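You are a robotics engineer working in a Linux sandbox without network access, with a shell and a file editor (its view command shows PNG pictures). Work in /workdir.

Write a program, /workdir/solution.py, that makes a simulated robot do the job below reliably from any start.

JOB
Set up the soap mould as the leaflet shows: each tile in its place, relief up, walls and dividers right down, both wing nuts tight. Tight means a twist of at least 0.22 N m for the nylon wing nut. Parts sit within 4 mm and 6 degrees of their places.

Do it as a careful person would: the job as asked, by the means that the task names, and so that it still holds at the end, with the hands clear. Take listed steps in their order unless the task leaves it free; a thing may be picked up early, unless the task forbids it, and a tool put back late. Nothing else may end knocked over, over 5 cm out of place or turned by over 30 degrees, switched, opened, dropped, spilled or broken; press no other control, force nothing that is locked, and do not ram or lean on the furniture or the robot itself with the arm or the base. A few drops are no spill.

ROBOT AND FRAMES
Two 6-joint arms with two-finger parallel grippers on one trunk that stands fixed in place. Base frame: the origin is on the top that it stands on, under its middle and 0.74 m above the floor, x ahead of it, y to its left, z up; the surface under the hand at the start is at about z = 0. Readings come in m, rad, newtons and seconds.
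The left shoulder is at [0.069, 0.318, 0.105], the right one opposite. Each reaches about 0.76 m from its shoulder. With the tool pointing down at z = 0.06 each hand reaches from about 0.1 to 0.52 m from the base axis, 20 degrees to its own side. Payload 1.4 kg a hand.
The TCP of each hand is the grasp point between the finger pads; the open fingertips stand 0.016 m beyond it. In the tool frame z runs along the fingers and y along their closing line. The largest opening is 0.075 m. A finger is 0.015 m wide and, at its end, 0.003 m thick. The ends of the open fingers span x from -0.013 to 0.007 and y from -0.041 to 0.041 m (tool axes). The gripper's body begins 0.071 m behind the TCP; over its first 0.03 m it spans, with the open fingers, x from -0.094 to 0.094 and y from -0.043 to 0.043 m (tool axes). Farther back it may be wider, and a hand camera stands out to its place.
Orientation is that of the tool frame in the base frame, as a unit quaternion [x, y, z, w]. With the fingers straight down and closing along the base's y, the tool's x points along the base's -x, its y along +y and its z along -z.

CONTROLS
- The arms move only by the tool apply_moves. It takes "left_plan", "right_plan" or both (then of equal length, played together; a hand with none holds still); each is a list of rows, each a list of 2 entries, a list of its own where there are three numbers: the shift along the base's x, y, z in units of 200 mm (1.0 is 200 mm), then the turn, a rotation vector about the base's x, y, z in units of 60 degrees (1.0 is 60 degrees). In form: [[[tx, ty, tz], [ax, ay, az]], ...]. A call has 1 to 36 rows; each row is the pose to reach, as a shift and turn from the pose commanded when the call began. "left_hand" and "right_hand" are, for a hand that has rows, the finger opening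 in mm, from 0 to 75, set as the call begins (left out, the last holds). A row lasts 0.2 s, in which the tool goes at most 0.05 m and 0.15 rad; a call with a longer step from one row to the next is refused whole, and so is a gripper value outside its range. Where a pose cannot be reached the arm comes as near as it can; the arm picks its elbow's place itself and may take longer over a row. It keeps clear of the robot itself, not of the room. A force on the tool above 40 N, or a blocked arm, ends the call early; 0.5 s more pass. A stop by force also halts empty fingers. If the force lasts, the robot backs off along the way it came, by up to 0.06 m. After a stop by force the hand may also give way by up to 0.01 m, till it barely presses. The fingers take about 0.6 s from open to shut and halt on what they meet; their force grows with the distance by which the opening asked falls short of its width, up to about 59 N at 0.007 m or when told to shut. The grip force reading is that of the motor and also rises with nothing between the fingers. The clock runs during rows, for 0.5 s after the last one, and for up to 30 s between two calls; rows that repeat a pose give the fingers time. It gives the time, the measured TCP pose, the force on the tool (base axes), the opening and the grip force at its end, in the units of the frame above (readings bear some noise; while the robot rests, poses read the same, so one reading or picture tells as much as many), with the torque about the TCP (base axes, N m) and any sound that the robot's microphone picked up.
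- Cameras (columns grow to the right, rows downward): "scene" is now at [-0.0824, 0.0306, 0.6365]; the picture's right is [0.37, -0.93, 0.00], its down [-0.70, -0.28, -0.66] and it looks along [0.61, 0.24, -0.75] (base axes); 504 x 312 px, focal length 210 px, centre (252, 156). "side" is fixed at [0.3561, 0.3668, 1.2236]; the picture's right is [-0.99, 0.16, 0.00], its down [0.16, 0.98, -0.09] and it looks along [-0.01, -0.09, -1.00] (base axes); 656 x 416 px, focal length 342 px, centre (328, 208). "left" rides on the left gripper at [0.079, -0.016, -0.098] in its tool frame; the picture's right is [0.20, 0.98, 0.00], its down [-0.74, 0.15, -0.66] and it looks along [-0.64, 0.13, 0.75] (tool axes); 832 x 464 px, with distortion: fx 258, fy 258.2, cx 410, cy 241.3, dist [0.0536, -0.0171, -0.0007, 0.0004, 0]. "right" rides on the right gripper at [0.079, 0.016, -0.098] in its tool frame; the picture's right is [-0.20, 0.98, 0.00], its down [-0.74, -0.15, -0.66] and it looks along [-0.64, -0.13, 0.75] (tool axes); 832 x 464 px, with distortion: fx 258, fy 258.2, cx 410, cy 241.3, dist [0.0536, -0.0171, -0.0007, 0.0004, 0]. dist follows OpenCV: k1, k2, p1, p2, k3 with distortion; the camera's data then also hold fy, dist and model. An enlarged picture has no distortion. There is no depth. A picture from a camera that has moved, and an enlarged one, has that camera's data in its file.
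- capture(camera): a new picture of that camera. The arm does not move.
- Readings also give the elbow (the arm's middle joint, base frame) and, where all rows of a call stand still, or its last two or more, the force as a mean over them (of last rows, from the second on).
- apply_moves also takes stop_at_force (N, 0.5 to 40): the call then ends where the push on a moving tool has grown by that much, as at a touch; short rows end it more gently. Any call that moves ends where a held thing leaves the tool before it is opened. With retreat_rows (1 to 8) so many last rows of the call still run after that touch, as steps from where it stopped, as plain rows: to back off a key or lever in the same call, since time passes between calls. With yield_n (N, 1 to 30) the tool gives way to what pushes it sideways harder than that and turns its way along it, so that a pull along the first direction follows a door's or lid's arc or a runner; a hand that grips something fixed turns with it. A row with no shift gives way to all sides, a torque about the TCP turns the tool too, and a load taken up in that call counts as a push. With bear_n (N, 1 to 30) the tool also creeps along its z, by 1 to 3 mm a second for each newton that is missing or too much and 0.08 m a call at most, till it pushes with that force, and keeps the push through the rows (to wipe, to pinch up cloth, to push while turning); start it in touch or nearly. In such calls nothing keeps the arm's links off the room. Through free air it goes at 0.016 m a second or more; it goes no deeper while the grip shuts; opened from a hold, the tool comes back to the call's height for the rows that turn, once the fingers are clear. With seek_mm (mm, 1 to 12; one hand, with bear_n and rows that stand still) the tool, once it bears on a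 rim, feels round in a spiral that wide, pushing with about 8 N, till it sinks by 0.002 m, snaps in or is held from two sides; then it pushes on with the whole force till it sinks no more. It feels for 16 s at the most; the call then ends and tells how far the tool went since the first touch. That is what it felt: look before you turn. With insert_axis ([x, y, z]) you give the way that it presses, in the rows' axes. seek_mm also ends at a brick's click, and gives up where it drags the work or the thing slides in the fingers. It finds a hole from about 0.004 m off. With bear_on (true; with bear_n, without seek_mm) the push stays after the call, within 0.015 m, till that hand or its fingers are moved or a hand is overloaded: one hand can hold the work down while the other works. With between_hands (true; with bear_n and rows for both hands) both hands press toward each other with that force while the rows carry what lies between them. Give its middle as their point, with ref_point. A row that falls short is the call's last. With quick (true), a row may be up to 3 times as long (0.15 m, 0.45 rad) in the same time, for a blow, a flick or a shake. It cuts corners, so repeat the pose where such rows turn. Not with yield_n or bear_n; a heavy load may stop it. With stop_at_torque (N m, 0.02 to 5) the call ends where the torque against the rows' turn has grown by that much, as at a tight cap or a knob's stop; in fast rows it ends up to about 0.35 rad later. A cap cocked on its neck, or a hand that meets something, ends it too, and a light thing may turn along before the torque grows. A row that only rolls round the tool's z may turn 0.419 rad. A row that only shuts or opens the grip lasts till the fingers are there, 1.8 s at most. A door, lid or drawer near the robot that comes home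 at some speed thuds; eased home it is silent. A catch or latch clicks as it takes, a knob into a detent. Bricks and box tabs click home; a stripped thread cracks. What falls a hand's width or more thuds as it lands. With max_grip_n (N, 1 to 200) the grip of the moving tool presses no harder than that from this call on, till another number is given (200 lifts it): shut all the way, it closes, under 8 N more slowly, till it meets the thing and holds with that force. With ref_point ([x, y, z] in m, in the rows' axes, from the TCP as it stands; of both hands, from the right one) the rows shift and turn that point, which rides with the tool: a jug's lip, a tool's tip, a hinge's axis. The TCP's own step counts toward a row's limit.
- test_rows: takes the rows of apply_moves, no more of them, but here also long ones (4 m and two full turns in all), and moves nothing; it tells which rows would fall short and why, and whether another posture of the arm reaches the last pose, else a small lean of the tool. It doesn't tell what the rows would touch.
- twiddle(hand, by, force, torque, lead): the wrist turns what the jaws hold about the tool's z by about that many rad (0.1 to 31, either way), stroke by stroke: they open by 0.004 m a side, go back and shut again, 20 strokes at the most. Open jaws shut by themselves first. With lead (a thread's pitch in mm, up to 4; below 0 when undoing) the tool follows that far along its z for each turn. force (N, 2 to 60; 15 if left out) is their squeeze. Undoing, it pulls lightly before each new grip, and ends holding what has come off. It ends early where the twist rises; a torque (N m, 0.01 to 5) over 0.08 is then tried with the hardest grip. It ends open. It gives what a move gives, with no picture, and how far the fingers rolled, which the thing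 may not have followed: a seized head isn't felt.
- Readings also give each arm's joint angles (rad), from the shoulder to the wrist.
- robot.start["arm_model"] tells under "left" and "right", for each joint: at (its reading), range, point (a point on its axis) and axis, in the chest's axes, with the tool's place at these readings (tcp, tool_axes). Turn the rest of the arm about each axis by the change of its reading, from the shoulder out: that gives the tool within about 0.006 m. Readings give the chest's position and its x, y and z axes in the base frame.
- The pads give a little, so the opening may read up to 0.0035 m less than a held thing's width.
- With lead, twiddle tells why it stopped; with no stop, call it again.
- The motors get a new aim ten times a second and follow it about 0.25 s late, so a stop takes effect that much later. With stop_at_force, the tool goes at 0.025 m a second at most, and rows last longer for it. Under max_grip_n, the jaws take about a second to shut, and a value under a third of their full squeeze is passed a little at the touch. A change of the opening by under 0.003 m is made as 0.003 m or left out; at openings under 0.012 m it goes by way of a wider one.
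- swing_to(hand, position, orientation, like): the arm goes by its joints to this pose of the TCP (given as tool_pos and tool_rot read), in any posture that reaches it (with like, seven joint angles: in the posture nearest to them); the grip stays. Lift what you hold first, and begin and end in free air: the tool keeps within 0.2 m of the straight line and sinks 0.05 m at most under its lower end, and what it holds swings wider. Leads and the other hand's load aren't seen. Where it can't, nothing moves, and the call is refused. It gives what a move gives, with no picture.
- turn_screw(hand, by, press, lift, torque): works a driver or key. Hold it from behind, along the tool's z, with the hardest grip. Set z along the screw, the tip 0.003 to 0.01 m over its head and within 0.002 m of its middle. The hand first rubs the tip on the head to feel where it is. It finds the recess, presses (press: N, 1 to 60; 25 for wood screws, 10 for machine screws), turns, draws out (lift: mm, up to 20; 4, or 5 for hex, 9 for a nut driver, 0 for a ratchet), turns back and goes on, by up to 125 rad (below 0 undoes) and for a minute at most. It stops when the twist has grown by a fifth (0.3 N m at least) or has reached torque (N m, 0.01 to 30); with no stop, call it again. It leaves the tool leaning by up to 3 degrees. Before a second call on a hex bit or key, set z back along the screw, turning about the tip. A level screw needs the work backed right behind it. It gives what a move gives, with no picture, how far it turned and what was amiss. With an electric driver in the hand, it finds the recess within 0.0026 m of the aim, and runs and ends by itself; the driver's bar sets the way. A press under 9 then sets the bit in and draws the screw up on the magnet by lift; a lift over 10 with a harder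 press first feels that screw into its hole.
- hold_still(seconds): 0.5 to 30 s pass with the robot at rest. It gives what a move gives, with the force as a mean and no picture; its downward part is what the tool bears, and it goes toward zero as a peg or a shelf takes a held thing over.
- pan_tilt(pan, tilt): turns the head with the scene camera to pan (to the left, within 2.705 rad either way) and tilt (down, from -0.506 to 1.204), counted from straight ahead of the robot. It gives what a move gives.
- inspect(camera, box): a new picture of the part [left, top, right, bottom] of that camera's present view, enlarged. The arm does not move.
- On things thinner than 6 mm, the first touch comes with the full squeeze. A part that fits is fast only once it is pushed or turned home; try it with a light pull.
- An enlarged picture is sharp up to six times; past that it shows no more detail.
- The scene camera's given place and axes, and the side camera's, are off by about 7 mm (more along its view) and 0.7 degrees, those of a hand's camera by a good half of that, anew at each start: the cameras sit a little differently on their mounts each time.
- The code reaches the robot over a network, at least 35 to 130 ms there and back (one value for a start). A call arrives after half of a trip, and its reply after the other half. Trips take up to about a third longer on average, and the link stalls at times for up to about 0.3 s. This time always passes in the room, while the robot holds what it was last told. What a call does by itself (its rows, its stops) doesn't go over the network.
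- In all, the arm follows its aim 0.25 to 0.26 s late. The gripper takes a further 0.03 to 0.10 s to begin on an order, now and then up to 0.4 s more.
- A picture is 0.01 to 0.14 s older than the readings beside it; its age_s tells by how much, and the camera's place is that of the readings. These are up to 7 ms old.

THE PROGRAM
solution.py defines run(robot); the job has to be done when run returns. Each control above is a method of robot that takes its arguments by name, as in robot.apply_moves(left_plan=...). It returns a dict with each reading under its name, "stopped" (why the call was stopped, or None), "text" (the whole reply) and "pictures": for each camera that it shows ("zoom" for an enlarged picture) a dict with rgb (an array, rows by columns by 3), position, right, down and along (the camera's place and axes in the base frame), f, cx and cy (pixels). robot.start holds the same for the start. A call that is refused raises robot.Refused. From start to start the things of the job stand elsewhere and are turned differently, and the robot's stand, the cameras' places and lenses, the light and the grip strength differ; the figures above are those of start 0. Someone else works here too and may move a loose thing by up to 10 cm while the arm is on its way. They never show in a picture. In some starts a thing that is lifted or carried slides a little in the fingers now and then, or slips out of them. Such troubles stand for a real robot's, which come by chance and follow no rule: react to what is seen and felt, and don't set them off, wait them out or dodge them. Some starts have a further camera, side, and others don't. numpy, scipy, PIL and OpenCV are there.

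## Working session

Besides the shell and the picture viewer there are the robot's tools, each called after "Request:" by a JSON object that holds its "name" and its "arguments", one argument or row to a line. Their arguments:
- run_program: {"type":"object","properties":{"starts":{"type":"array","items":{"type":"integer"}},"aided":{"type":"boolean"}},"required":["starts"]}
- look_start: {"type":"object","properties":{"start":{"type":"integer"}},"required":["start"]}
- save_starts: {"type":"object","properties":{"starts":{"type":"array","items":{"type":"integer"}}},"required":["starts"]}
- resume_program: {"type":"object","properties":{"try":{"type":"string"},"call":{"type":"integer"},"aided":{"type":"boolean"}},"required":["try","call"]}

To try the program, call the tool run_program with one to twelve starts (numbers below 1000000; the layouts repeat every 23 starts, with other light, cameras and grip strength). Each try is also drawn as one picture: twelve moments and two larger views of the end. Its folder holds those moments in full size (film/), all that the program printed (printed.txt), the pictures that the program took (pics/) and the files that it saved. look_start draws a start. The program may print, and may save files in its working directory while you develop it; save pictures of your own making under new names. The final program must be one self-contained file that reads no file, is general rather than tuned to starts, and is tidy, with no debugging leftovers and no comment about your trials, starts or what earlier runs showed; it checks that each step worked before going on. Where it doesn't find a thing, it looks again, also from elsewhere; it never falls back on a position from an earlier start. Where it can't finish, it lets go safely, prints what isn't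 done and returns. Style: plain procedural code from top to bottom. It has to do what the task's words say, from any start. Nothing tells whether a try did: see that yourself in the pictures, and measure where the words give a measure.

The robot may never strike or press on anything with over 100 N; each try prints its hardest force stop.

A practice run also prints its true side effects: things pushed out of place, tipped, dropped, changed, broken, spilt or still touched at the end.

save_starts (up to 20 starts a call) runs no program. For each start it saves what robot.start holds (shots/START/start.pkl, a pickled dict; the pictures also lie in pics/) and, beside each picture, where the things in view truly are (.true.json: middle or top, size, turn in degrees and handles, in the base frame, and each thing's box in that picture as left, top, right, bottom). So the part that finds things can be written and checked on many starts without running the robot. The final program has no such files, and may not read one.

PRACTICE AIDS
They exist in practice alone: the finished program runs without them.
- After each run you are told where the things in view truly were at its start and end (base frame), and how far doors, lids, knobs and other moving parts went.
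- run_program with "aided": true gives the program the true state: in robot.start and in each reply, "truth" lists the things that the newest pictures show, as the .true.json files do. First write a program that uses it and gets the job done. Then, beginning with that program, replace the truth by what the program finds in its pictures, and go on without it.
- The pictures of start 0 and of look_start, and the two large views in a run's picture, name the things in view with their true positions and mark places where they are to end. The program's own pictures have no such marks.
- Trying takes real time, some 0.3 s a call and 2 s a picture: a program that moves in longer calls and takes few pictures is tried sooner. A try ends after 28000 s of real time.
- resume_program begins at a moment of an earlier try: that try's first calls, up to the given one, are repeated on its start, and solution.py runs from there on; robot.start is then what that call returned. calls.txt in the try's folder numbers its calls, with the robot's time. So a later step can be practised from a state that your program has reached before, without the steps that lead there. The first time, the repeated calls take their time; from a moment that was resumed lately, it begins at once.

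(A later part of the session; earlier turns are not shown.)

```bash
cd /workdir; cat src/1_geometry* src/2_shapes*
```

```text
"""Sets up the soap mould: tiles, side walls, end blocks, dividers, cleats and wing nuts, in the leaflet's order.

Parts are found by fitting their edges to the camera pictures. Part sizes are written in mm, all else is in m and rad.
"""
import cv2
import numpy as np
from scipy.optimize import least_squares
from scipy.spatial import ConvexHull
from scipy.spatial.transform import Rotation


# ---------------------------------------------------------------- poses

def rot(vector):
    return Rotation.from_rotvec(np.array(vector, float)).as_matrix()


def rotvec(R):
    return Rotation.from_matrix(np.array(R)).as_rotvec()


def about(axis, angle):
    angle, i, j = np.asarray(angle, float), (axis + 1) % 3, (axis + 2) % 3
    R = np.zeros(angle.shape + (3, 3))
    R[..., axis, axis] = 1
    R[..., i, i] = R[..., j, j] = np.cos(angle)
    R[..., j, i], R[..., i, j] = np.sin(angle), -np.sin(angle)
    return R


def rx(angle):
    return about(0, angle)


def ry(angle):
    return about(1, angle)


def rz(angle):
    return about(2, angle)


def pose(R=np.eye(3), p=(0, 0, 0)):
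    p = np.asarray(p, float)
    T = np.zeros(np.broadcast_shapes(R.shape[:-2], p.shape[:-1]) + (4, 4))
    T[..., :3, :3], T[..., :3, 3], T[..., 3, 3] = R, p, 1
    return T


def shift(x, y, z):
    return pose(p=(x, y, z))


def inv(T):
    return np.linalg.inv(T)


def apply(T, points):
    return np.asarray(points, float) @ T[:3, :3].T + T[:3, 3]


def nudged(T, d):
    return pose(rot(d[3:]) @ T[:3, :3], T[:3, 3] + d[:3])


def offset(A, B):
    """The shift and turn that take pose B to pose A."""
    return np.r_[A[:3, 3] - B[:3, 3], rotvec(A[:3, :3] @ B[:3, :3].T)]


def turned(T, R, centre):
    return pose(R, centre - R @ centre) @ T


def heading(T):
    return np.arctan2(T[1, 0], T[0, 0])


def norm(v):
    return np.linalg.norm(v, axis=-1)


def best_of(tries):
    """The first (merit, thing) pair of the highest merit."""
    return max(tries, key=lambda pair: pair[0])


# ---------------------------------------------------------------- the arms

SIDE = {"left": 1.0, "right": -1.0}
ARMS = list(SIDE)
DOWN = np.diag([-1.0, 1.0, -1.0])
Q_LOW = np.array([-2.583, -1.536, 0.035, -1.536, 0.035, -2.059])
Q_HIGH = np.array([3.019, 2.059, 3.054, 1.536, 3.107, 2.059])
Q_REST = np.array([-0.2, -0.6, 1.4, 0.9, np.pi / 2, 0.0])
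SHOULDER, UPPER, FORE, FORE_BEND, WRIST = 0.1048, 0.264, np.hypot(0.245, 0.06), np.arctan2(0.06, 0.245), 0.074
TCP_FROM_WRIST = np.array([0.044, 0.0, 0.1662])


def other_arm(arm):
    return ARMS[1 - ARMS.index(arm)]


def arm_foot(arm):
    return np.array([0.06, 0.3 * SIDE[arm], 0.0])


def forward(arm, q):
    """Tool poses for joint angles (the last axis of q)."""
    q, s = np.moveaxis(np.asarray(q, float), -1, 0), -SIDE[arm]
    a1, a2, a3 = q[1], q[1] + q[2] - FORE_BEND, q[1] + q[2] + q[3]
    r = 0.02 + UPPER * np.sin(a1) + FORE * np.sin(a2) + WRIST * np.sin(a3)
    z = SHOULDER + UPPER * np.cos(a1) + FORE * np.cos(a2) + WRIST * np.cos(a3)
    R = rz(s * q[0]) @ ry(a3 - np.pi) @ rx(-s * (q[4] - np.pi / 2)) @ rz(-s * q[5]) @ DOWN
    return pose(R, arm_foot(arm) + np.stack([r * np.cos(q[0]), s * r * np.sin(q[0]), z], -1) + R @ TCP_FROM_WRIST)


def links(arm, q):
    """The frames of the upper arm, the forearm and the wrist, each at the link's inner end with z along it."""
    upper = pose(rz(-SIDE[arm] * q[..., 0]), arm_foot(arm)) @ pose(ry(q[..., 1]), (0.02, 0, SHOULDER))
    fore = upper @ pose(ry(q[..., 2] - FORE_BEND), (0, 0, UPPER))
    return upper, fore, fore @ pose(ry(q[..., 3] + FORE_BEND), (0, 0, FORE))


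def inverse(arm, T):
    """Elbow-up joint angles for tool poses, and how far (rad) each stays inside the arm's reach."""
    s = -SIDE[arm]
    wrist = T[..., :3, 3] - T[..., :3, :3] @ TCP_FROM_WRIST - arm_foot(arm)
    yaw = np.arctan2(wrist[..., 1], wrist[..., 0])
    M = rz(-yaw) @ T[..., :3, :3] @ DOWN
    a3 = np.pi + np.arctan2(M[..., 0, 2], M[..., 2, 2])
    r = np.hypot(wrist[..., 0], wrist[..., 1]) - 0.02 - WRIST * np.sin(a3)
    z = wrist[..., 2] - SHOULDER - WRIST * np.cos(a3)
    cosine = (r * r + z * z - UPPER ** 2 - FORE ** 2) / (2 * UPPER * FORE)
    bend = np.arccos(np.clip(cosine, -1, 0.99))
    a1 = np.arctan2(r, z) - np.arctan2(FORE * np.sin(bend), UPPER + FORE * np.cos(bend))
    q = np.stack([s * yaw, a1, bend + FORE_BEND, a3 - a1 - bend - FORE_BEND,
                  np.pi / 2 + s * np.arcsin(np.clip(M[..., 1, 2], -1, 1)), -s * np.arctan2(M[..., 1, 0], M[..., 1, 1])], -1)
    return q, np.minimum((0.97 - cosine) * 1.5, (r - 0.06) * 5)


def sag(q):
    """How far the joints give under the arm's own weight."""
    none = 0 * q[..., 0]
    return 0.008 * np.stack([none, np.sin(q[..., 1]), none, np.sin(q[..., 1:4].sum(-1)), np.cos(q[..., 4]), none], -1)


def joints_for(job, arm, T):
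    """The joint readings that truly bring the tool to the poses T, and their least margin to a limit."""
    q, margin = inverse(arm, inv(job["stand"][arm]) @ T)
    q = q - sag(q) - job["joint_error"][arm]
    return q, np.minimum(margin, np.minimum(q - Q_LOW, Q_HIGH - q).min(-1))


def tool_for(job, arm, q):
    q = q + job["joint_error"][arm]
    return job["stand"][arm] @ forward(arm, q + sag(q))


# ---------------------------------------------------------------- shapes, made of convex solids

COLOURS = {"table": (150, 126, 95), "red": (150, 86, 66), "pine": (200, 163, 106), "white": (225, 228, 228),
           "pink": (228, 125, 175), "yellow": (235, 188, 45), "green": (62, 155, 80), "steel": (165, 168, 172),
           "hole": (42, 30, 22), "black": (68, 67, 69), "room": (150, 150, 150), "unknown": (128, 128, 128)}
MATERIALS = list(COLOURS)
ALBEDO = np.array(list(COLOURS.values()), float)


def cuboid(x0, x1, y0, y1, z0, z1):
    return [(x, y, z) for x in (x0, x1) for y in (y0, y1) for z in (z0, z1)]


def bevelled(x0, x1, y0, y1, z0, z1):
    (x0, x1), (y0, y1) = sorted((x0, x1)), sorted((y0, y1))
    return cuboid(x0, x1, y0, y1, z0, z1 - 3) + cuboid(x0 + 1.5, x1 - 1.5, y0 + 1.5, y1 - 1.5, z1, z1)[::2]


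def ring(x, z, radius, n=12):
    return [(x + radius * np.cos(a), radius * np.sin(a), z) for a in np.arange(n) * 2 * np.pi / n]


def bore(top, radius):
    return "hole", ring(0, top - 1, radius) + ring(0, top + 0.05, radius)


def shape(solids):
    """Packs (material, corners in mm) pairs into planes for ray casting, boxes and points along the edges."""
    planes, points, tangents = [], [], []
    for _, corners in solids:
        corners = np.array(corners, float) / 1000
        faces = ConvexHull(corners).equations
        faces = faces[np.unique(np.round(faces, 5) + 0.0, axis=0, return_index=True)[1]]
        on = (np.abs(corners @ faces[:, :3].T + faces[:, 3]) < 2e-6).astype(int)
        for i, j in zip(*np.nonzero(np.triu(on @ on.T >= 2, 1))):
            n = max(int(norm(corners[j] - corners[i]) / 0.001), 1)
            points.append(corners[i] + (np.arange(n)[:, None] + 0.5) / n * (corners[j] - corners[i]))
            tangents.append(np.tile((corners[j] - corners[i]) / n, (n, 1)))
        planes.append(faces)
    boxes = np.array([[np.min(corners, 0), np.max(corners, 0)] for _, corners in solids]) / 1000
    return {"planes": planes, "material": [MATERIALS.index(m) for m, _ in solids], "points": np.vstack(points),
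            "tangents": np.vstack(tangents), "boxes": boxes, "box": np.array([boxes[:, 0].min(0), boxes[:, 1].max(0)])}


FLOOR, CLEAT_TOP, STUD_TOP, STUD_X, GROOVE_X = 18, 82, 94, 122.8, 36.5


def base_solids():
    solids = [("red", cuboid(-152, 152, -78, 78, 6, FLOOR)), ("unknown", cuboid(-152, 152, -78, 78, 0, 6))]
    for k in (-1, 1):
        x = k * STUD_X
        solids += [("red", bevelled(-152, 152, k * 78, k * 66.3, FLOOR, FLOOR + 9)),
                   ("red", bevelled(k * 152, k * 140.6, -66.3, 66.3, FLOOR, FLOOR + 9)),
                   ("steel", ring(x, 79, 3) + ring(x, STUD_TOP - 1, 3) + ring(x, STUD_TOP, 2)),
                   ("unknown", ring(x, FLOOR, 3, 6) + ring(x, 79, 3, 6))]
        solids += [("pine", bevelled(x - 22, x + 22, k * 16.5, k * 36.5, FLOOR, FLOOR + 6)) for x in (-73, 0, 73)]
    return solids


def between_grooves(half_length, half_groove):
    a, b = GROOVE_X - half_groove, GROOVE_X + half_groove
    return [(-half_length, -b), (-a, a), (b, half_length)]


def finger_solids(k):
    def section(z, back, thickness):
        return [(x, k * y, z) for x in (back, 7.5) for y in (0.3, thickness + 0.3)]
    return [section(16, -5, 2.8) + section(-12.7, -27.6, 7.8), section(-12.7, -27.6, 7.8) + section(-60, -48, 27.6)]


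WING = [(6.5, 1.6), (13.2, 4.2), (19, 12.2), (19, 19.2), (14.3, 21), (6, 11.1)]
SHAPES = {
    "base": shape(base_solids()),
    "rack": shape([("pine", cuboid(x - 8, x + 8, a, b, 0, top)) for x in (-105, -35, 35, 105)
                   for a, b, top in ((-36, -26.6, 20.5), (-21.4, 21.4, 20.5), (26.6, 36, 20.5), (-36, 36, 5))]
                  + [("pine", cuboid(-105, 105, -10, 10, 0, 5))]),
    "leaf": shape([("green", cuboid(-33.5, 33.5, -23.5, 23.5, 0, 12.3))]),
    "sun": shape([("yellow", cuboid(-33.5, 33.5, -23.5, 23.5, 0, 12.3))]),
    "flower": shape([("pink", cuboid(-33.5, 33.5, -23.5, 23.5, 0, 12.3))]),
    "wall": shape([("pine", cuboid(-140, 140, -2, 7, 0, 50))]
                  + [("pine", cuboid(a, b, -7, -2, 0, 50)) for a, b in between_grooves(140, 2.9)]
                  + [("hole", cuboid(x - 2.9, x + 2.9, -6.7, -2, 0.5, 49.5)) for x in (-GROOVE_X, GROOVE_X)]),
    "block": shape([("pine", cuboid(-10, 15, -51, 51, 0, 50)), bore(50, 3.75), ("hole", cuboid(-14.7, -10, -2.9, 2.9, 0.5, 49.5))]
                   + [("pine", cuboid(-15, -10, k * 2.9, k * 51, 0, 50)) for k in (-1, 1)]),
    "long divider": shape([("white", cuboid(-111.5, 111.5, -2, 2, 0, 25))]
                          + [("white", cuboid(a, b, -2, 2, 25, 50)) for a, b in between_grooves(111.5, 2.7)]),
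    "short divider": shape([("white", cuboid(-55.5, 55.5, -2, 2, 25, 50))]
                           + [("white", cuboid(k * 2.7, k * 55.5, -2, 2, 0, 25)) for k in (-1, 1)]),
    "cleat": shape([("red", cuboid(-15, 15, -78, 78, 10, 24)), bore(24, 3.85)]
                   + [("red", cuboid(-15, 15, k * 68, k * 78, 0, 10)) for k in (-1, 1)]),
    "nut": shape([("black", ring(0, 0, 7.5, 16) + ring(0, 10.8, 7.5, 16)), bore(10.8, 3.5)]
                 + [("black", [(k * x, y, z) for x, z in WING for y in (-1.8, 1.8)]) for k in (-1, 1)]),
}
TILES, DIVIDERS = ("leaf", "sun", "flower"), ("long divider", "short divider")
FINGERS = {k: shape(list(zip(("black", "unknown"), finger_solids(k)))) for k in (-1, 1)}
FINGER_MASKS = {k: shape([("unknown", [(x + np.sign(x) * 1.2, y + k * (1 if abs(y) > 1 else -1), z + 1.2) for x, y, z in corners])
                          for corners in finger_solids(k)]) for k in (-1, 1)}
HAND_MASK = shape([("unknown", cuboid(-82, 12, -68, 68, -110, -56)), ("unknown", cuboid(-88, 0, -45, 45, -270, -110)),
                   ("unknown", cuboid(60, 105, -38, 38, -125, -78)), ("unknown", cuboid(0, 65, -22, 22, -150, -105))])
LINK_MASK = shape([("unknown", cuboid(-58, 58, -48, 48, -45, 300))])
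WRIST_MASK = shape([("unknown", cuboid(-92, 35, -36, 36, 35, 108))])


def place_on_base(x, y, z, yaw):
    return pose(rz(yaw), np.array([x, y, z]) / 1000)


# The leaflet's steps. Each lists (kind, pose on the base); the tile pattern looks the same from either long side.
# A nut is listed where it rests on its stud before the thread takes.
STEPS = [
    [(kind, place_on_base(k * x, k * 26.5, FLOOR, 0)) for k in (-1, 1) for x, kind in zip((-73, 0, 73), TILES)],
    [("wall", place_on_base(0, 59, FLOOR, 0)), ("wall", place_on_base(0, -59, FLOOR, np.pi))],
    [("block", place_on_base(STUD_X, 0, FLOOR, 0)), ("block", place_on_base(-STUD_X, 0, FLOOR, np.pi))],
    [("long divider", place_on_base(0, 0, FLOOR, 0))],
    [("short divider", place_on_base(k * GROOVE_X, 0, FLOOR, np.pi / 2)) for k in (-1, 1)],
    [("cleat", place_on_base(k * STUD_X, 0, CLEAT_TOP - 24, 0)) for k in (-1, 1)],
    [("nut", place_on_base(k * STUD_X, 0, CLEAT_TOP + 6, 0)) for k in (-1, 1)],
]

# The heights over its seat at which a part meets an edge of the mould and may catch.
CATCHES = {**dict.fromkeys(TILES, (0.006,)), "wall": (0.013, 0.008), "block": (0.076, 0.05, 0.013), "long divider": (0.05, 0.013),
           "short divider": (0.05, 0.025, 0.013), "cleat": (0.026, 0.01), "nut": (0.006,)}
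ENTRY = {kind: heights[0] for kind, heights in CATCHES.items()}


def middle(kind):
    return SHAPES[kind]["box"].mean(0)


def alike(kind):
    """The turns that leave a part looking the same."""
    half_turn = ry(np.pi) if kind == "wall" else rx(np.pi) if kind == "block" else rz(np.pi)
    return [np.eye(4), turned(np.eye(4), half_turn, middle(kind))]


def flipped(kind):
    """The half turn that leaves a part's outline as it is but brings its grooves, slots or relief to the other side."""
    return turned(np.eye(4), rz(np.pi) if kind in ("wall", "block") else rx(np.pi), middle(kind))


def resting(kind, R, x=0.0, y=0.0):
    """The pose of a part that is turned by R and lies on the bench with its middle over x, y."""
    centre = R @ middle(kind)
    return pose(R, [x - centre[0], y - centre[1], -(SHAPES[kind]["points"] @ R[2]).min()])


def rest_turns(kind):
    """The ways in which a part can lie on the bench, the usual one first."""
    if kind == "nut":
        return [rx(np.pi / 2) @ rz(roll) for roll in (0.26, -0.26, 0)] + [np.eye(3)]
    over = {"wall": [rx(np.pi / 2), rx(-np.pi / 2)], "block": [ry(np.pi / 2), ry(-np.pi / 2)], "cleat": [ry(np.pi / 2), ry(np.pi)],
            "long divider": [rx(np.pi / 2)], "short divider": [rx(np.pi / 2)], "base": [], "rack": []}
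    return [np.eye(3)] + over.get(kind, [rx(np.pi)])


def levelled(kind, T):
    """The nearest pose in which the part rests on the bench, and how far (m, at its ends) T is from that."""
    ups = np.array([(R @ turn[:3, :3])[2] for R in rest_turns(kind) for turn in alike(kind)])
    up = T[:3, :3] @ ups[np.argmax(ups @ T[2, :3])]
    flat = resting(kind, rot(np.cross(up, [0, 0, 1]) / np.sinc(np.arccos(min(up[2], 1)) / np.pi)) @ T[:3, :3], *apply(T, middle(kind))[:2])
    return flat, apart(kind, T, flat)


def lies_flat(kind, T):
    return kind == "nut" and abs(T[2, 2]) < 0.5 and T[2, 3] < 0.0125


def corners_of(box):
    return np.array(cuboid(*box.T.ravel()))


def apart(kind, A, B):
    """The farthest that a corner of a part lies from where it would be in another pose."""
    corners = corners_of(SHAPES[kind]["box"])
    return norm(apply(A, corners) - apply(B, corners)).max()


def nearest_alike(kind, goal, T):
    return min((goal @ turn for turn in alike(kind)), key=lambda A: apart(kind, A, T))
```

```bash
cd /workdir; cat src/5_motion*
```

```text
# ---------------------------------------------------------------- moving

class Setback(Exception):
    """A step did not work; the message says what was seen or felt."""


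def note(job, reply):
    job["now"].update(reply)
    return reply


def read_pose(job, arm):
    return pose(Rotation.from_quat(job["now"][arm + "_tool_rot"]).as_matrix(), job["now"][arm + "_tool_pos"])


def joints(job, arm):
    return inverse(arm, read_pose(job, arm))[0]


def tool(job, arm):
    return tool_for(job, arm, joints(job, arm))


def opening(job, arm):
    return job["now"][arm + "_opening"]


def aim(job, arm):
    """Where the tool was last told to go."""
    return tool_for(job, arm, job["command"][arm])


def play(job, arm, path, jaws=None, **options):
    """Sends the arm through a list of joint angles, a row each. Gives the reason if it was stopped."""
    path = [job["command"][arm]] + [np.clip(q, Q_LOW + 0.005, Q_HIGH - 0.005) for q in path]
    rows = [path[0]]
    for a, b in zip(path, path[1:]):
        d = offset(forward(arm, b), forward(arm, a))
        rows += list(np.linspace(a, b, int(max(norm(d[:3]) / 0.044, norm(d[3:]) / 0.135)) + 2)[1:])
    if jaws is not None:
        options[arm + "_hand"] = float(np.clip(jaws * 1000, 0, 75))
    for first in range(0, len(rows) - 1, 36):
        poses = forward(arm, rows[first:first + 37])
        plan = [(offset(T, poses[0]) / np.repeat([0.2, np.pi / 3], 3)).reshape(2, 3).tolist() for T in poses[1:]]
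        stopped = note(job, job["robot"].apply_moves(**{arm + "_plan": plan}, **options))["stopped"]
        job["command"][arm] = joints(job, arm) if stopped else rows[first + len(plan)]
        if stopped or "bear_n" in options:
            job["adrift"].add(arm)
        held = job["held"]
        if held and held["arm"] == arm:
            job["poses"][held["name"]] = tool(job, arm) @ held["in_hand"]
            if opening(job, arm) < held["least opening"]:
                job["held"] = None
                job["doubted"].add(held["name"])
                raise Setback(f"the {job['kind'][held['name']]} slipped out of the fingers")
        if stopped:
            return stopped
    return None


def line(start, end, step):
    d = offset(end, start)
    n = int(max(norm(d[:3]), 0.2 * norm(d[3:])) / step - 1e-6) + 1
    return [nudged(start, d * k / n) for k in range(1, n + 1)]


def glide(job, arm, targets, step=0.015, **options):
    """Moves the tool along straight lines through the targets."""
    corners = [aim(job, arm)] + list(targets)
    poses = [T for a, b in zip(corners, corners[1:]) for T in line(a, b, step)]
    return play(job, arm, joints_for(job, arm, np.array(poses))[0], **options)


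def set_jaws(job, arm, width, force=200):
    play(job, arm, [job["command"][arm]], jaws=width, max_grip_n=force)


def lag(job, arm):
    """How far the aim lies beyond the tool, which weight and friction hold back."""
    limit = np.repeat([0.016, 0.08], 3)
    return np.clip(offset(aim(job, arm), tool(job, arm)), -limit, limit)


def reach(job, arm, target, **options):
    return glide(job, arm, [nudged(target, lag(job, arm))], **options)


def move_by(job, arm, x=0.0, y=0.0, z=0.0, **options):
    return glide(job, arm, [shift(x, y, z) @ aim(job, arm)], **options)


def line_up(job, arm, target, points, within, way=(0, 0, -1), trim=None):
    """Comes at the target along way, again and again, till the points that ride with the tool land within so much."""
    trim, way = lag(job, arm) if trim is None else trim, np.array(way, float)
    for n in range(9):
        near = nudged(target, trim)
        stopped = glide(job, arm, [pose(p=-0.009 * way) @ near, near], step=0.006)
        if stopped:
            raise Setback(f"the {arm} hand was stopped while lining up: {stopped}")
        error = offset(target, tool(job, arm))
        misses = error[:3] + np.cross(error[3:], points - target[:3, 3])
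        if norm(np.cross(misses, way)).max() < within * (1 + 0.12 * n) and abs(error[:3] @ way) < 0.003:
            break
        trim = trim + error * (0.8 if n < 2 else 0.5)
    job["hanging"] = {"force": job["now"][arm + "_force"][2], "lag": lag(job, arm)}


def bearing_force(job, arm):
    """How much harder the tool is pushed up than when it last hung free."""
    return job["now"][arm + "_force"][2] - job["hanging"]["force"]


def lower(job, arm, target, press=4.0):
    """Lowers the tool to the target, pressing lightly where it hangs back. Gives how far above it ends."""
    for n in range(6):
        error = offset(target, tool(job, arm))
        if n and (error[2] > -0.001 or bearing_force(job, arm) > press or lag(job, arm)[2] < -0.0155):
            break
        down = max(error[2] - 0.0005, -0.004) if n else error[2]
        if glide(job, arm, [nudged(aim(job, arm), np.r_[error[:2] / 2, down, error[3:] / 2])], step=0.005, stop_at_force=20):
            break
    return tool(job, arm)[2, 3] - target[2, 3]


def ease_off(job, arm, lean=(0, 0, 0)):
    """Takes the load off the tool, but for a light push the way of lean."""
    glide(job, arm, [shift(0, 0, 0.001) @ pose(p=lean) @ tool(job, arm)])


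def holds(job, arm):
    return job["held"] is not None and job["held"]["arm"] == arm


def travel(job, arm, q, jaws=None):
    """Takes the arm to the joint angles q, over and around what is on the bench. An idle other arm is put to rest first."""
    other, held = other_arm(arm), job["held"]
    if not holds(job, other) and np.abs(q - Q_REST).max() > 0.01:
        rest(job, other)
    job["out"].add(arm)
    job["joint_error"][arm] = job["calibration"][arm]
    balls, around = hand_balls(arm, opening(job, arm)), obstacles(job, [held["name"]] if holds(job, arm) else [])
    if holds(job, arm):
        balls = np.vstack([balls, part_balls(job["kind"][held["name"]], held["in_hand"])])
    if other in job["out"]:
        around["blocks"] = around["blocks"] + hand_blocks(tool(job, other), opening(job, other)) + link_blocks(job, other, joints(job, other))
    path, room, lack = route(job, arm, job["command"][arm], q, balls, around)
    tools = tool_for(job, arm, path)
    turn = np.abs(np.diff(path, axis=0)).max(1)
    gone = np.maximum(norm(np.diff(tools[:, :3, 3], axis=0)), 0.3 * turn) / np.clip(room[1:], 0.012, 0.036)
    time = np.r_[0, np.cumsum(gone + 1e-6)]
    rows = np.array([np.interp(np.linspace(0, time[-1], int(time[-1]) + 2)[1:], time, angles) for angles in path.T]).T
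    stopped = play(job, arm, list(rows) + [q], jaws=jaws)
    if stopped:
        raise Setback(f"the {arm} arm was stopped on its way: {stopped}")
    if arm in job["adrift"] and room[-1] > 0.008:
        T = forward(arm, q)
        try:
            note(job, job["robot"].swing_to(hand=arm, position=T[:3, 3].tolist(), orientation=Rotation.from_matrix(T[:3, :3]).as_quat().tolist(),
                                            like=np.insert(q, 2, 0).tolist()))
            job["adrift"].discard(arm)
        except job["robot"].Refused:
            pass


def travel_to(job, arm, T, jaws=None):
    job["joint_error"][arm] = job["calibration"][arm]
    travel(job, arm, np.clip(joints_for(job, arm, T)[0], Q_LOW + 0.01, Q_HIGH - 0.01), jaws)


def rest(job, arm):
    if arm in job["out"]:
        travel(job, arm, Q_REST)
        job["out"].discard(arm)
```

```bash
cd /workdir; cat src/8_handling* src/9_nuts*
```

```text
# ---------------------------------------------------------------- taking and placing

def yaw_spread(kind, mm):
    return np.degrees(mm / 1000 / norm(SHAPES[kind]["box"][1, :2]))


def sight(job, arm, name):
    """Fits a part that is about to be taken, and where the hand truly is, to a picture from that hand."""
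    kind = job["kind"][name]
    view = look(job, arm, outline(job, name, margin=0.012))
    scene, before = scene_now(job)
    frame, roll = pose(rz(heading(before[name])), before[name][:3, 3]), 12 if lies_flat(kind, before[name]) else 0.3
    tries = []
    for mm in (3, 1.5, 8):
        if job["held"]:
            poses = search([view], scene, before, [name], {name}, mm, 0.7 * mm)
            lying = prior(name, None, poses[name], 4, 3)
        else:
            poses = search([view], scene, before, [name], {name}, (mm, mm, 1), (0.3, roll, yaw_spread(kind, mm * 0.7)), frame)
            poses[name] = right_way_round([view], scene, poses, name, kind)
            rise = apply(before[name], middle(kind))[2] - apply(poses[name], middle(kind))[2]
            lying = belief(job, name, dict(poses, **{name: shift(0, 0, rise) @ poses[name]}))
        result = fit([view], scene, poses, [belief(job, arm, poses), lying], {name})
        tries.append((shows(job, result, name), result))
        if tries[-1][0] > 0.7:
            break
    merit, result = best_of(tries)
    if merit > (0.5 if kind == "nut" else 0.4):
        return adopt(job, result, [name], arm)
    if not job["held"]:
        job["doubted"].add(name)
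    raise Setback(f"the {kind} is not where it was seen")


def grip(job, name, grasp):
    """Brings the open fingers around a part that has just been sighted, and shuts them on it."""
    kind, arm, T = job["kind"][name], grasp["arm"], job["poses"][name]
    target = as_gripped(kind, T) @ grasp["tool"]
    if lies_flat(kind, T) or outline(job, name)[:, 2].max() < 0.008:
        line_up(job, arm, shift(0, 0, 0.008) @ target, target[None, :3, 3], 0.001)
        lower(job, arm, shift(0, 0, -0.004) @ target)
    else:
        near = target @ shift(0, 0, -0.02)
        line_up(job, arm, near, near[None, :3, 3], 0.0012, target[:3, 2])
        reach(job, arm, target, step=0.006, stop_at_force=18)
        for _ in range(2):
            error = offset(target, tool(job, arm))[:3]
            if max(abs(error[2]), abs(error @ target[:3, 2])) > 0.0015:
                reach(job, arm, target, step=0.006, stop_at_force=18)
    if norm(offset(target, tool(job, arm))[:3]) > 0.005:
        raise Setback(f"the fingers do not get around the {kind}")
    set_jaws(job, arm, 0)
    width, rough = opening(job, arm), grasp["index"] is None
    if width < 0.001 or not (rough or -0.005 < width - grasp["width"] < 0.002):
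        raise Setback(f"the fingers shut to {width * 1000:.1f} mm on the {kind}")
    slip = offset(inv(tool(job, arm)) @ target, np.eye(4)) * [1, 0, 1, 0, 1, 0]
    in_hand = inv(tool(job, arm)) @ T if rough else nudged(np.eye(4), slip) @ inv(grasp["tool"])
    job["held"] = dict(grasp, name=name, in_hand=in_hand, checked=False, setbacks=0, **{"least opening": max(width - 0.008, width / 3) * (0.15 if rough else 1)})


def pick(job, plan):
    """Takes the part and lifts it. Gives False if it lies so differently that a new plan is needed."""
    name, grasp = plan["name"], plan["grasp"]
    kind, arm, planned = job["kind"][name], grasp["arm"], job["poses"][name]
    target = as_gripped(kind, planned) @ grasp["tool"]
    travel_to(job, arm, target @ BACK_OFF, jaws_for(arm, target, grasp["width"], obstacles(job, [name])))
    sight(job, arm, name)
    if apart(kind, planned, job["poses"][name]) > 0.008:
        return False
    job["doubted"].add(name)
    grip(job, name, grasp)
    job["doubted"].remove(name)
    lift = 0.03
    if on_mould(job, name):
        lift = np.clip(STUD_TOP / 1000 - outline(job, name)[:, 2].min(), lift, ENTRY[kind] + 0.01 + lift * (kind in TILES + ("nut",)))
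    stopped = glide(job, arm, [shift(0, 0, lift) @ tool(job, arm)], step=0.01)
    if stopped:
        raise Setback(f"lifting the {kind} was stopped: {stopped}")
    return True


def on_mould(job, name):
    """Whether some of a part lies over the mould's base."""
    points = apply(inv(job["poses"]["base"]) @ job["poses"][name], SHAPES[job["kind"][name]]["points"])
    return (np.abs(points[:, :2]) < SHAPES["base"]["box"][1, :2] - 0.003).all(1).any()


def hand_over(job, plan):
    """Holds the part out, has the other hand take it, and lets go."""
    name, given, grasp = plan["name"], job["held"], plan["next grasp"]
    giver, taker, back = given["arm"], grasp["arm"], shift(0, 0, -HAND_OVER_BACK)
    travel_to(job, giver, plan["goal"] @ inv(given["in_hand"]))
    travel_to(job, taker, job["poses"][name] @ grasp["tool"] @ back, grasp["width"] + HAND_OVER_GAP)
    sight(job, taker, name)
    grip(job, name, grasp)
    set_jaws(job, giver, given["width"] + HAND_OVER_GAP)
    glide(job, giver, [aim(job, giver) @ back], step=0.008)
    rest(job, giver)


def locate(job, arm, name, goal):
    """Fits the hand, the mould and a part that is held or has just been put down to pictures from the hand and the head."""
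    held = job["held"] is not None
    scene, before = scene_now(job)
    points = np.vstack([outline(job, name, goal, 0.012), outline(job, name, before[name])])
    face(job, np.vstack([outline(job, "base"), points]))
    along = (points - goal[:3, 3]) @ goal[:3, 0]
    groups = [points[along < 0], points[along > 0]] if np.ptp(along) > 0.2 else [points]
    views = [look(job, arm, points)] + [look(job, "head", group) for group in groups]
    if job["kind"][name] == "nut":
        views.append(look(job, arm, outline(job, "base")))
    scene, before = scene_now(job)
    bodies = [other for other in mould(job) if other != name] + [name]
    priors = [belief(job, body, before) for body in [arm, "head"] + bodies]
    tries = []
    for spread in (0, 1, 3, 6):
        poses = before
        if spread:
            poses = search(views[:1], scene, poses, [arm] + [name] * held, set(bodies[:-1]), 1.5 * spread, 0.2 * spread, frame=goal)
            poses = search(views, scene, poses, [name], {name}, np.multiply(spread, (2, 0.3, 2) if held else 1.5),
                           np.multiply(spread, (0.5, 2.5, 0.5) if held else 1.5), frame=poses[arm] if held else None)
        result = fit(views, scene, poses, priors, set(bodies))
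        tries.append((min(shows(job, result, name), total_share(result, bodies[:-1])) - 0.01 * spread, result))
        if tries[-1][0] > (0.6 if spread else 0.7):
            break
    merit, result = best_of(tries)
    if merit < 0.4:
        raise Setback(f"the {job['kind'][name]} or the mould is not where it should be")
    adopt(job, result, bodies, arm)


def placed_of(job, kind):
    return [job["poses"][name] for name in job["placed"] if job["kind"][name] == kind]


def aimed(job, goal, kind):
    """The pose on the base for a part that goes to goal, allowing for how the grooves and slots that take it truly stand."""
    if kind not in DIVIDERS:
        return goal
    to_goal = inv(goal)
    if kind == "long divider":
        ends = np.array([apply(to_goal @ T, (-0.0125, 0, 0.04)) for T in placed_of(job, "block")])
        along = np.clip(np.mean([(to_goal @ T)[0, 3] for T in placed_of(job, "wall")]) - ends[:, 0].mean(), -0.0005, 0.0005) + ends[:, 0].mean()
    else:
        def nearest(T, y):
            return min(apply(to_goal @ T, [(k * GROOVE_X / 1000, y, 0.04) for k in (-1, 1)]), key=lambda p: abs(p[1]))
        slot = nearest(placed_of(job, "long divider")[0], 0)
        ends, along = np.array([nearest(T, -0.0045) for T in placed_of(job, "wall")] + [slot]), slot[0]
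    slope, across = np.polyfit(ends[:, 0], ends[:, 1], 1)
    return goal @ pose(rz(slope), (along, across, 0))


def scrub(job, arm, kind, size):
    """Rubs and rocks the held part, along and across itself, while it bears lightly on what it has caught on."""
    start, t = aim(job, arm), np.arange(1, 37) / 36
    T, half = start @ job["held"]["in_hand"], SHAPES[kind]["box"][1, :2]
    long, short, up = T[:3, half.argmax()], T[:3, half.argmin()], np.array([0, 0, 1])
    rock, swivel = np.cross(up, long) * 0.6 * (kind != "nut") / max(half.max(), 0.05), up * 0.5 / max(half.max(), 0.08)
    phases = 2 * np.pi * np.outer(t, (3, 3, 4, 2.5)) + [0, np.pi / 2, 0, 0]
    waves = size * np.minimum(4 * np.minimum(t, 1 - t), 1)[:, None] * np.sin(phases)
    rows = [pose(p=a * long + c * short) @ turned(start, rot(b * rock + d * swivel), apply(T, middle(kind))) for a, b, c, d in waves]
    play(job, arm, joints_for(job, arm, np.array(rows))[0])


def let_go(job):
    """Opens the fingers and draws them back along their length."""
    held = job["held"]
    name, arm = held["name"], held["arm"]
    T = tool(job, arm)
    job["poses"][name], job["held"] = T @ held["in_hand"], None
    job["doubted"].add(name)
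    set_jaws(job, arm, jaws_for(arm, T, held["width"], obstacles(job, [name])))
    glide(job, arm, [aim(job, arm) @ BACK_OFF], step=0.008)


def misfit(kind, T, goal):
    """How far a part's corners lie beside, and above, where they would be at the goal."""
    corners = corners_of(SHAPES[kind]["box"])
    gap = apply(T, corners) - apply(nearest_alike(kind, goal, T), corners)
    return norm(gap[:, :2]).max(), gap[:, 2].max()


def next_stop(kind, top):
    """The height at which to look whether the part has got past the next edge."""
    ahead = [height for height in CATCHES[kind] if top > height - 0.0045]
    return max(min(ahead[0], top) - 0.006, 0) if ahead and kind != "wall" else 0


def work_in(job, arm, name, on_base):
    """Brings the held part from over its seat right down into it, edge by edge, and tries again where it catches."""
    kind, rng = job["kind"][name], np.random.default_rng(job["setbacks"])
    stop, trim, misses, unsure = None, None, 0, True
    while misses < 10:
        if unsure:
            locate(job, arm, name, job["poses"]["base"] @ on_base)
            job["held"]["checked"] = True
        goal = aimed(job, job["poses"]["base"] @ on_base, kind)
        target, T = goal @ inv(job["held"]["in_hand"]), tool(job, arm) @ job["held"]["in_hand"]
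        top = misfit(kind, T, goal)[1]
        beside = stop is not None and norm(offset(T, goal)[:2]) > (0.003 if kind == "nut" else 0.006)
        caught = beside or (stop is not None and top > stop + 0.004)
        past_last_edge = top < CATCHES[kind][-1] - 0.0005 and norm(offset(T, goal)[:2]) < (0.0015 if kind == "nut" else 0.003)
        if stop == 0 and (not caught or misses >= 2 and past_last_edge):
            return
        misses += caught
        if caught and misses % 2 and not beside:
            scrub(job, arm, kind, 0.003 if kind == "nut" else 0.006)
        else:
            if caught or stop is None:
                lift = 0.008 + beside * max(ENTRY[kind] - top, 0)
                top = ENTRY[kind] + 0.004 if beside else top
                over = shift(0, 0, min(top + 0.002, ENTRY[kind]) + 0.004)
                target = pose(p=np.r_[rng.normal(size=2) * 0.0006 * (misses > 2), 0]) @ target
                if caught:
                    glide(job, arm, [nudged(shift(0, 0, lift) @ tool(job, arm), trim)], step=0.006)
                bore_first = kind in ("block", "cleat", "nut") and top > ENTRY[kind] - 0.004
                feet = apply(over @ goal, corners_of(SHAPES[kind]["box"] * [1, 1, 0]) * (not bore_first))
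                line_up(job, arm, over @ target, feet, 0.0005 if kind in DIVIDERS + ("nut",) else 0.0008, trim=trim)
                trim = lag(job, arm)
            stop = next_stop(kind, top)
        above = lower(job, arm, shift(0, 0, stop - 0.002 * (stop == 0)) @ target, press=2.5 if kind == "nut" else 4)
        unsure = above > 0.003 + 0.002 * (stop == 0) or kind in DIVIDERS + ("wall", "nut")
    raise Setback(f"the {kind} does not go in")


def push_outward(job, arm, name, seat):
    """Sets a wall that is down right against the base's rim, to leave room for the end blocks."""
    for push in (0.009, 0.011, 0.013):
        goal, T = job["poses"]["base"] @ seat, tool(job, arm)
        wall = nearest_alike("wall", T @ job["held"]["in_hand"], goal)
        if push > 0.01 and apply(inv(goal) @ wall, [(-0.13, 0, 0), (0.13, 0, 0)])[:, 1].min() > -0.0005:
            return
        square = turned(T, rz(heading(goal @ inv(wall))), T[:3, 3])
        eased = nudged(shift(0, 0, 0.003) @ square, job["hanging"]["lag"])
        glide(job, arm, [eased, pose(p=push * goal[:3, 1]) @ eased], step=0.003)
        if lower(job, arm, pose(p=0.003 * goal[:3, 1] - [0, 0, 0.001]) @ square) > 0.0035:
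            work_in(job, arm, name, inv(job["poses"]["base"]) @ nearest_alike("wall", goal, T @ job["held"]["in_hand"]))
        locate(job, arm, name, goal)


def put_in(job, plan):
    name, arm, seat = plan["name"], plan["grasp"]["arm"], plan["seat"]
    kind, on_base = job["kind"][name], inv(job["poses"]["base"]) @ plan["goal"]
    travel_to(job, arm, shift(0, 0, ENTRY[kind] + 0.018) @ plan["goal"] @ inv(job["held"]["in_hand"]))
    work_in(job, arm, name, on_base)
    if kind == "wall":
        push_outward(job, arm, name, seat)
    ease_off(job, arm, 0.003 * (kind == "wall") * (job["poses"]["base"] @ seat)[:3, 1])
    let_go(job)
    job["placed"][name], job["poses"][name] = seat, job["poses"]["base"] @ on_base
    if kind != "nut":
        locate(job, arm, name, job["poses"][name])
        if not sits_in(job, name, seat):
            raise Setback(f"the {kind} is not right down in its place")
    job["doubted"].remove(name)
    job["failed"].pop(kind, None)


def sits_in(job, name, seat, slack=0.0):
    kind, T = job["kind"][name], inv(job["poses"]["base"]) @ job["poses"][name]
    if kind == "nut":
        return norm(offset(T, seat)[:2]) < 0.005 and T[2, 2] > 0.9 and abs(T[2, 3] - seat[2, 3]) < 0.01
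    beside, above = misfit(kind, T, seat)
    return beside < 0.0035 + slack and above < 0.0025 + slack


def put_down(job, plan):
    """Stands the held part on the bench, to take it again in another way."""
    name, arm = plan["name"], plan["grasp"]["arm"]
    target = plan["goal"] @ inv(job["held"]["in_hand"])
    travel_to(job, arm, shift(0, 0, 0.025) @ target)
    line_up(job, arm, shift(0, 0, 0.012) @ target, target[None, :3, 3], 0.002)
    lower(job, arm, shift(0, 0, -0.002) @ target, press=2.5)
    ease_off(job, arm)
    let_go(job)
    job["poses"][name] = levelled(job["kind"][name], job["poses"][name])[0]
    if "rough" not in plan:
        job["doubted"].remove(name)

# ---------------------------------------------------------------- screwing a nut down

# Half open, the fingers straddle the nut's hub and push both wings round; wide open, they clear the wings.
STRADDLE, CLEAR_OF_WINGS = 0.019, 0.062
STROKE, WING_LAG, RAISED, PRESSED = np.radians(200), 0.56, 0.009, 0.003
TIGHT = 0.36


def stroke_poses(stroke, yaws):
    R = stroke["lean"] @ rz(yaws) @ DOWN
    return pose(R, stroke["centre"] - R @ [-0.002, -0.001, 0.016])


def plan_stroke(job, name):
    """The arm, its lean and its first heading for a stroke to the right about the nut's stud."""
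    around, yaws, options = obstacles(job, [name]), np.arange(72) * np.pi / 36, []
    centre = apply(job["poses"]["base"], np.r_[job["placed"][name][:2, 3], (CLEAT_TOP + 6.5) / 1000])
    for arm in ARMS:
        for lean in [np.zeros(3)] + [rz(way * np.pi / 4) @ [size, 0, 0] for size in (0.07, 0.14, 0.2) for way in range(8)]:
            stroke = {"arm": arm, "centre": centre, "lean": rot(lean), "trim": np.zeros(6), "idle": [0.08], "snug": False}
            tools = stroke_poses(stroke, yaws)
            q, margin = joints_for(job, arm, tools)
            room = clearance(shift(0, 0, RAISED) @ tools, hand_balls(arm, CLEAR_OF_WINGS), around)
            margin = np.minimum(margin, 20 * np.minimum(room, room_for_arm(job, arm, q, around)))
            worst = np.min([np.roll(margin, k) for k in range(round(STROKE / yaws[1]) + 1)], 0)
            options.append((min(worst.max(), 0.14) - 0.25 * norm(lean), dict(stroke, first=yaws[worst.argmax()])))
    merit, stroke = best_of(options)
    if merit < -0.03:
        raise Setback("no hand has room to turn the wing nut")
    return stroke


def stroke_yaw(job, stroke):
    """The hand's present heading, counted on from the middle of the stroke."""
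    middle_yaw = stroke["first"] - STROKE / 2
    return middle_yaw + heading(rz(-middle_yaw) @ stroke["lean"].T @ aim(job, stroke["arm"])[:3, :3] @ DOWN)


def sweep(job, stroke, yaw, jaws=None, lift=0.0, **options):
    """Turns the hand about the stud to a heading, once the jaws are as asked."""
    arm, start = stroke["arm"], stroke_yaw(job, stroke)
    yaws = np.linspace(start, yaw, int(abs(yaw - start) / 0.13) + 2)
    path = list(joints_for(job, arm, pose(p=stroke["trim"][:3] + [0, 0, lift]) @ stroke_poses(stroke, yaws))[0])
    return play(job, arm, path[:1] * (0 if jaws is None else 4) + path[1:], jaws, **options)


def on_stud(job, seat, height, yaw):
    """The pose of a nut on the stud of a seat, so high over the cleat."""
    return pose(rz(yaw), apply(job["poses"]["base"], np.r_[seat[:2, 3], CLEAT_TOP / 1000 + height]))


def read_nut(job, arm, name):
    """Fits where the hand is, and how far the nut has turned and sunk on its stud. Gives its height over the cleat."""
    view = look(job, arm, outline(job, name, margin=0.02))
    scene, before = scene_now(job)
    others = [other for other in mould(job) if other != name]
    priors = [prior(arm, None, before[arm], 3, 0.5)] + [belief(job, other, before) for other in others[1:]]
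    for spread in (0, 3, 8):
        poses = search([view], scene, before, [arm], set(others), spread, spread / 10, before[name]) if spread else before
        result, tries = fit([view], scene, poses, priors, set(others)), []
        for turn, height in [(turn, height) for turn in (0, 0.8, -0.8, 1.6) for height in (0.0015, 0.005)]:
            if turn == 0 or best_of(tries)[0] < 0.8:
                poses = dict(result["poses"], **{name: on_stud(job, job["placed"][name], height, heading(before[name]) + turn)})
                poses = search([view], scene, poses, [name], {name}, (0.3, 0.3, 1.2), (0.5, 0.5, 15))
                alone = fit([view], scene, poses, [belief(job, name, poses)], {name}, (4, 3), 3.0)
                tries.append((shows(job, alone, name), alone))
        merit, alone = best_of(tries)
        if min(merit, total_share(result, others)) > 0.6 - 0.1 * (spread == 8):
            adopt(job, alone, others + [name], arm)
            return (inv(job["poses"]["base"]) @ job["poses"][name])[2, 3] - CLEAT_TOP / 1000
    raise Setback("the wing nut is not seen on its stud")


def turn_nut(job, stroke, snug):
    """Takes the nut round to the stroke's end, in small steps once it is snug. Gives True as soon as it is tight."""
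    arm, last, jaws = stroke["arm"], stroke["first"] - STROKE, STRADDLE
    for _ in range(40):
        if snug:
            stopped = sweep(job, stroke, max(stroke_yaw(job, stroke) - 0.13 * (jaws is None), last), jaws, -PRESSED)
        else:
            stopped = sweep(job, stroke, last, jaws, -PRESSED, stop_at_torque=0.2)
        torque, jaws = job["now"][arm + "_wrist_torque"][2], None
        twist = torque - np.median(stroke["idle"])
        if norm(offset(aim(job, arm), tool(job, arm))[:2] - stroke["trim"][:2]) > 0.013:
            raise Setback("the fingers have slid off the wing nut")
        if twist > TIGHT and (job["now"][arm + "_finger_force"] > 6 or twist > TIGHT + 0.2):
            return True
        if stroke_yaw(job, stroke) < last + 0.02:
            break
        snug |= "torque" in (stopped or "")
    stroke["snug"] = twist > 0.13
    stroke["idle"] += [torque] * (not stroke["snug"])
    return False


def screw_down(job, name):
    """Turns a nut that sits on its stud, stroke by stroke, till it is tight on the cleat."""
    stroke = plan_stroke(job, name)
    arm, first = stroke["arm"], stroke["first"]
    travel_to(job, arm, shift(0, 0, 0.03) @ stroke_poses(stroke, first), CLEAR_OF_WINGS)
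    job["doubted"].add(name)
    height = read_nut(job, arm, name)
    job["doubted"].remove(name)
    stroke["trim"] = lag(job, arm)
    for n in range(24):
        behind = (heading(job["poses"][name]) - first) % np.pi
        start = first if behind < 0.6 else first + behind - np.pi
        sweep(job, stroke, start, lift=RAISED if n else 0.03)
        line_up(job, arm, stroke_poses(stroke, start), stroke["centre"][None], 0.0015, trim=stroke["trim"] if n else None)
        stroke["trim"] = lag(job, arm)
        tight = turn_nut(job, stroke, stroke["snug"] or height < 0.0013)
        job["poses"][name] = pose(rz(heading(tool(job, arm)) + WING_LAG), job["poses"][name][:3, 3])
        set_jaws(job, arm, CLEAR_OF_WINGS)
        if tight:
            height = min(height, read_nut(job, arm, name))
            if height < 0.0025:
                job["tight"].add(name)
                break
            sweep(job, stroke, first, STRADDLE)
            set_jaws(job, arm, CLEAR_OF_WINGS)
        sweep(job, stroke, first, lift=RAISED)
        height = read_nut(job, arm, name)
    move_by(job, arm, z=0.04)
    if name not in job["tight"]:
        raise Setback("the wing nut does not go down to the cleat")
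```

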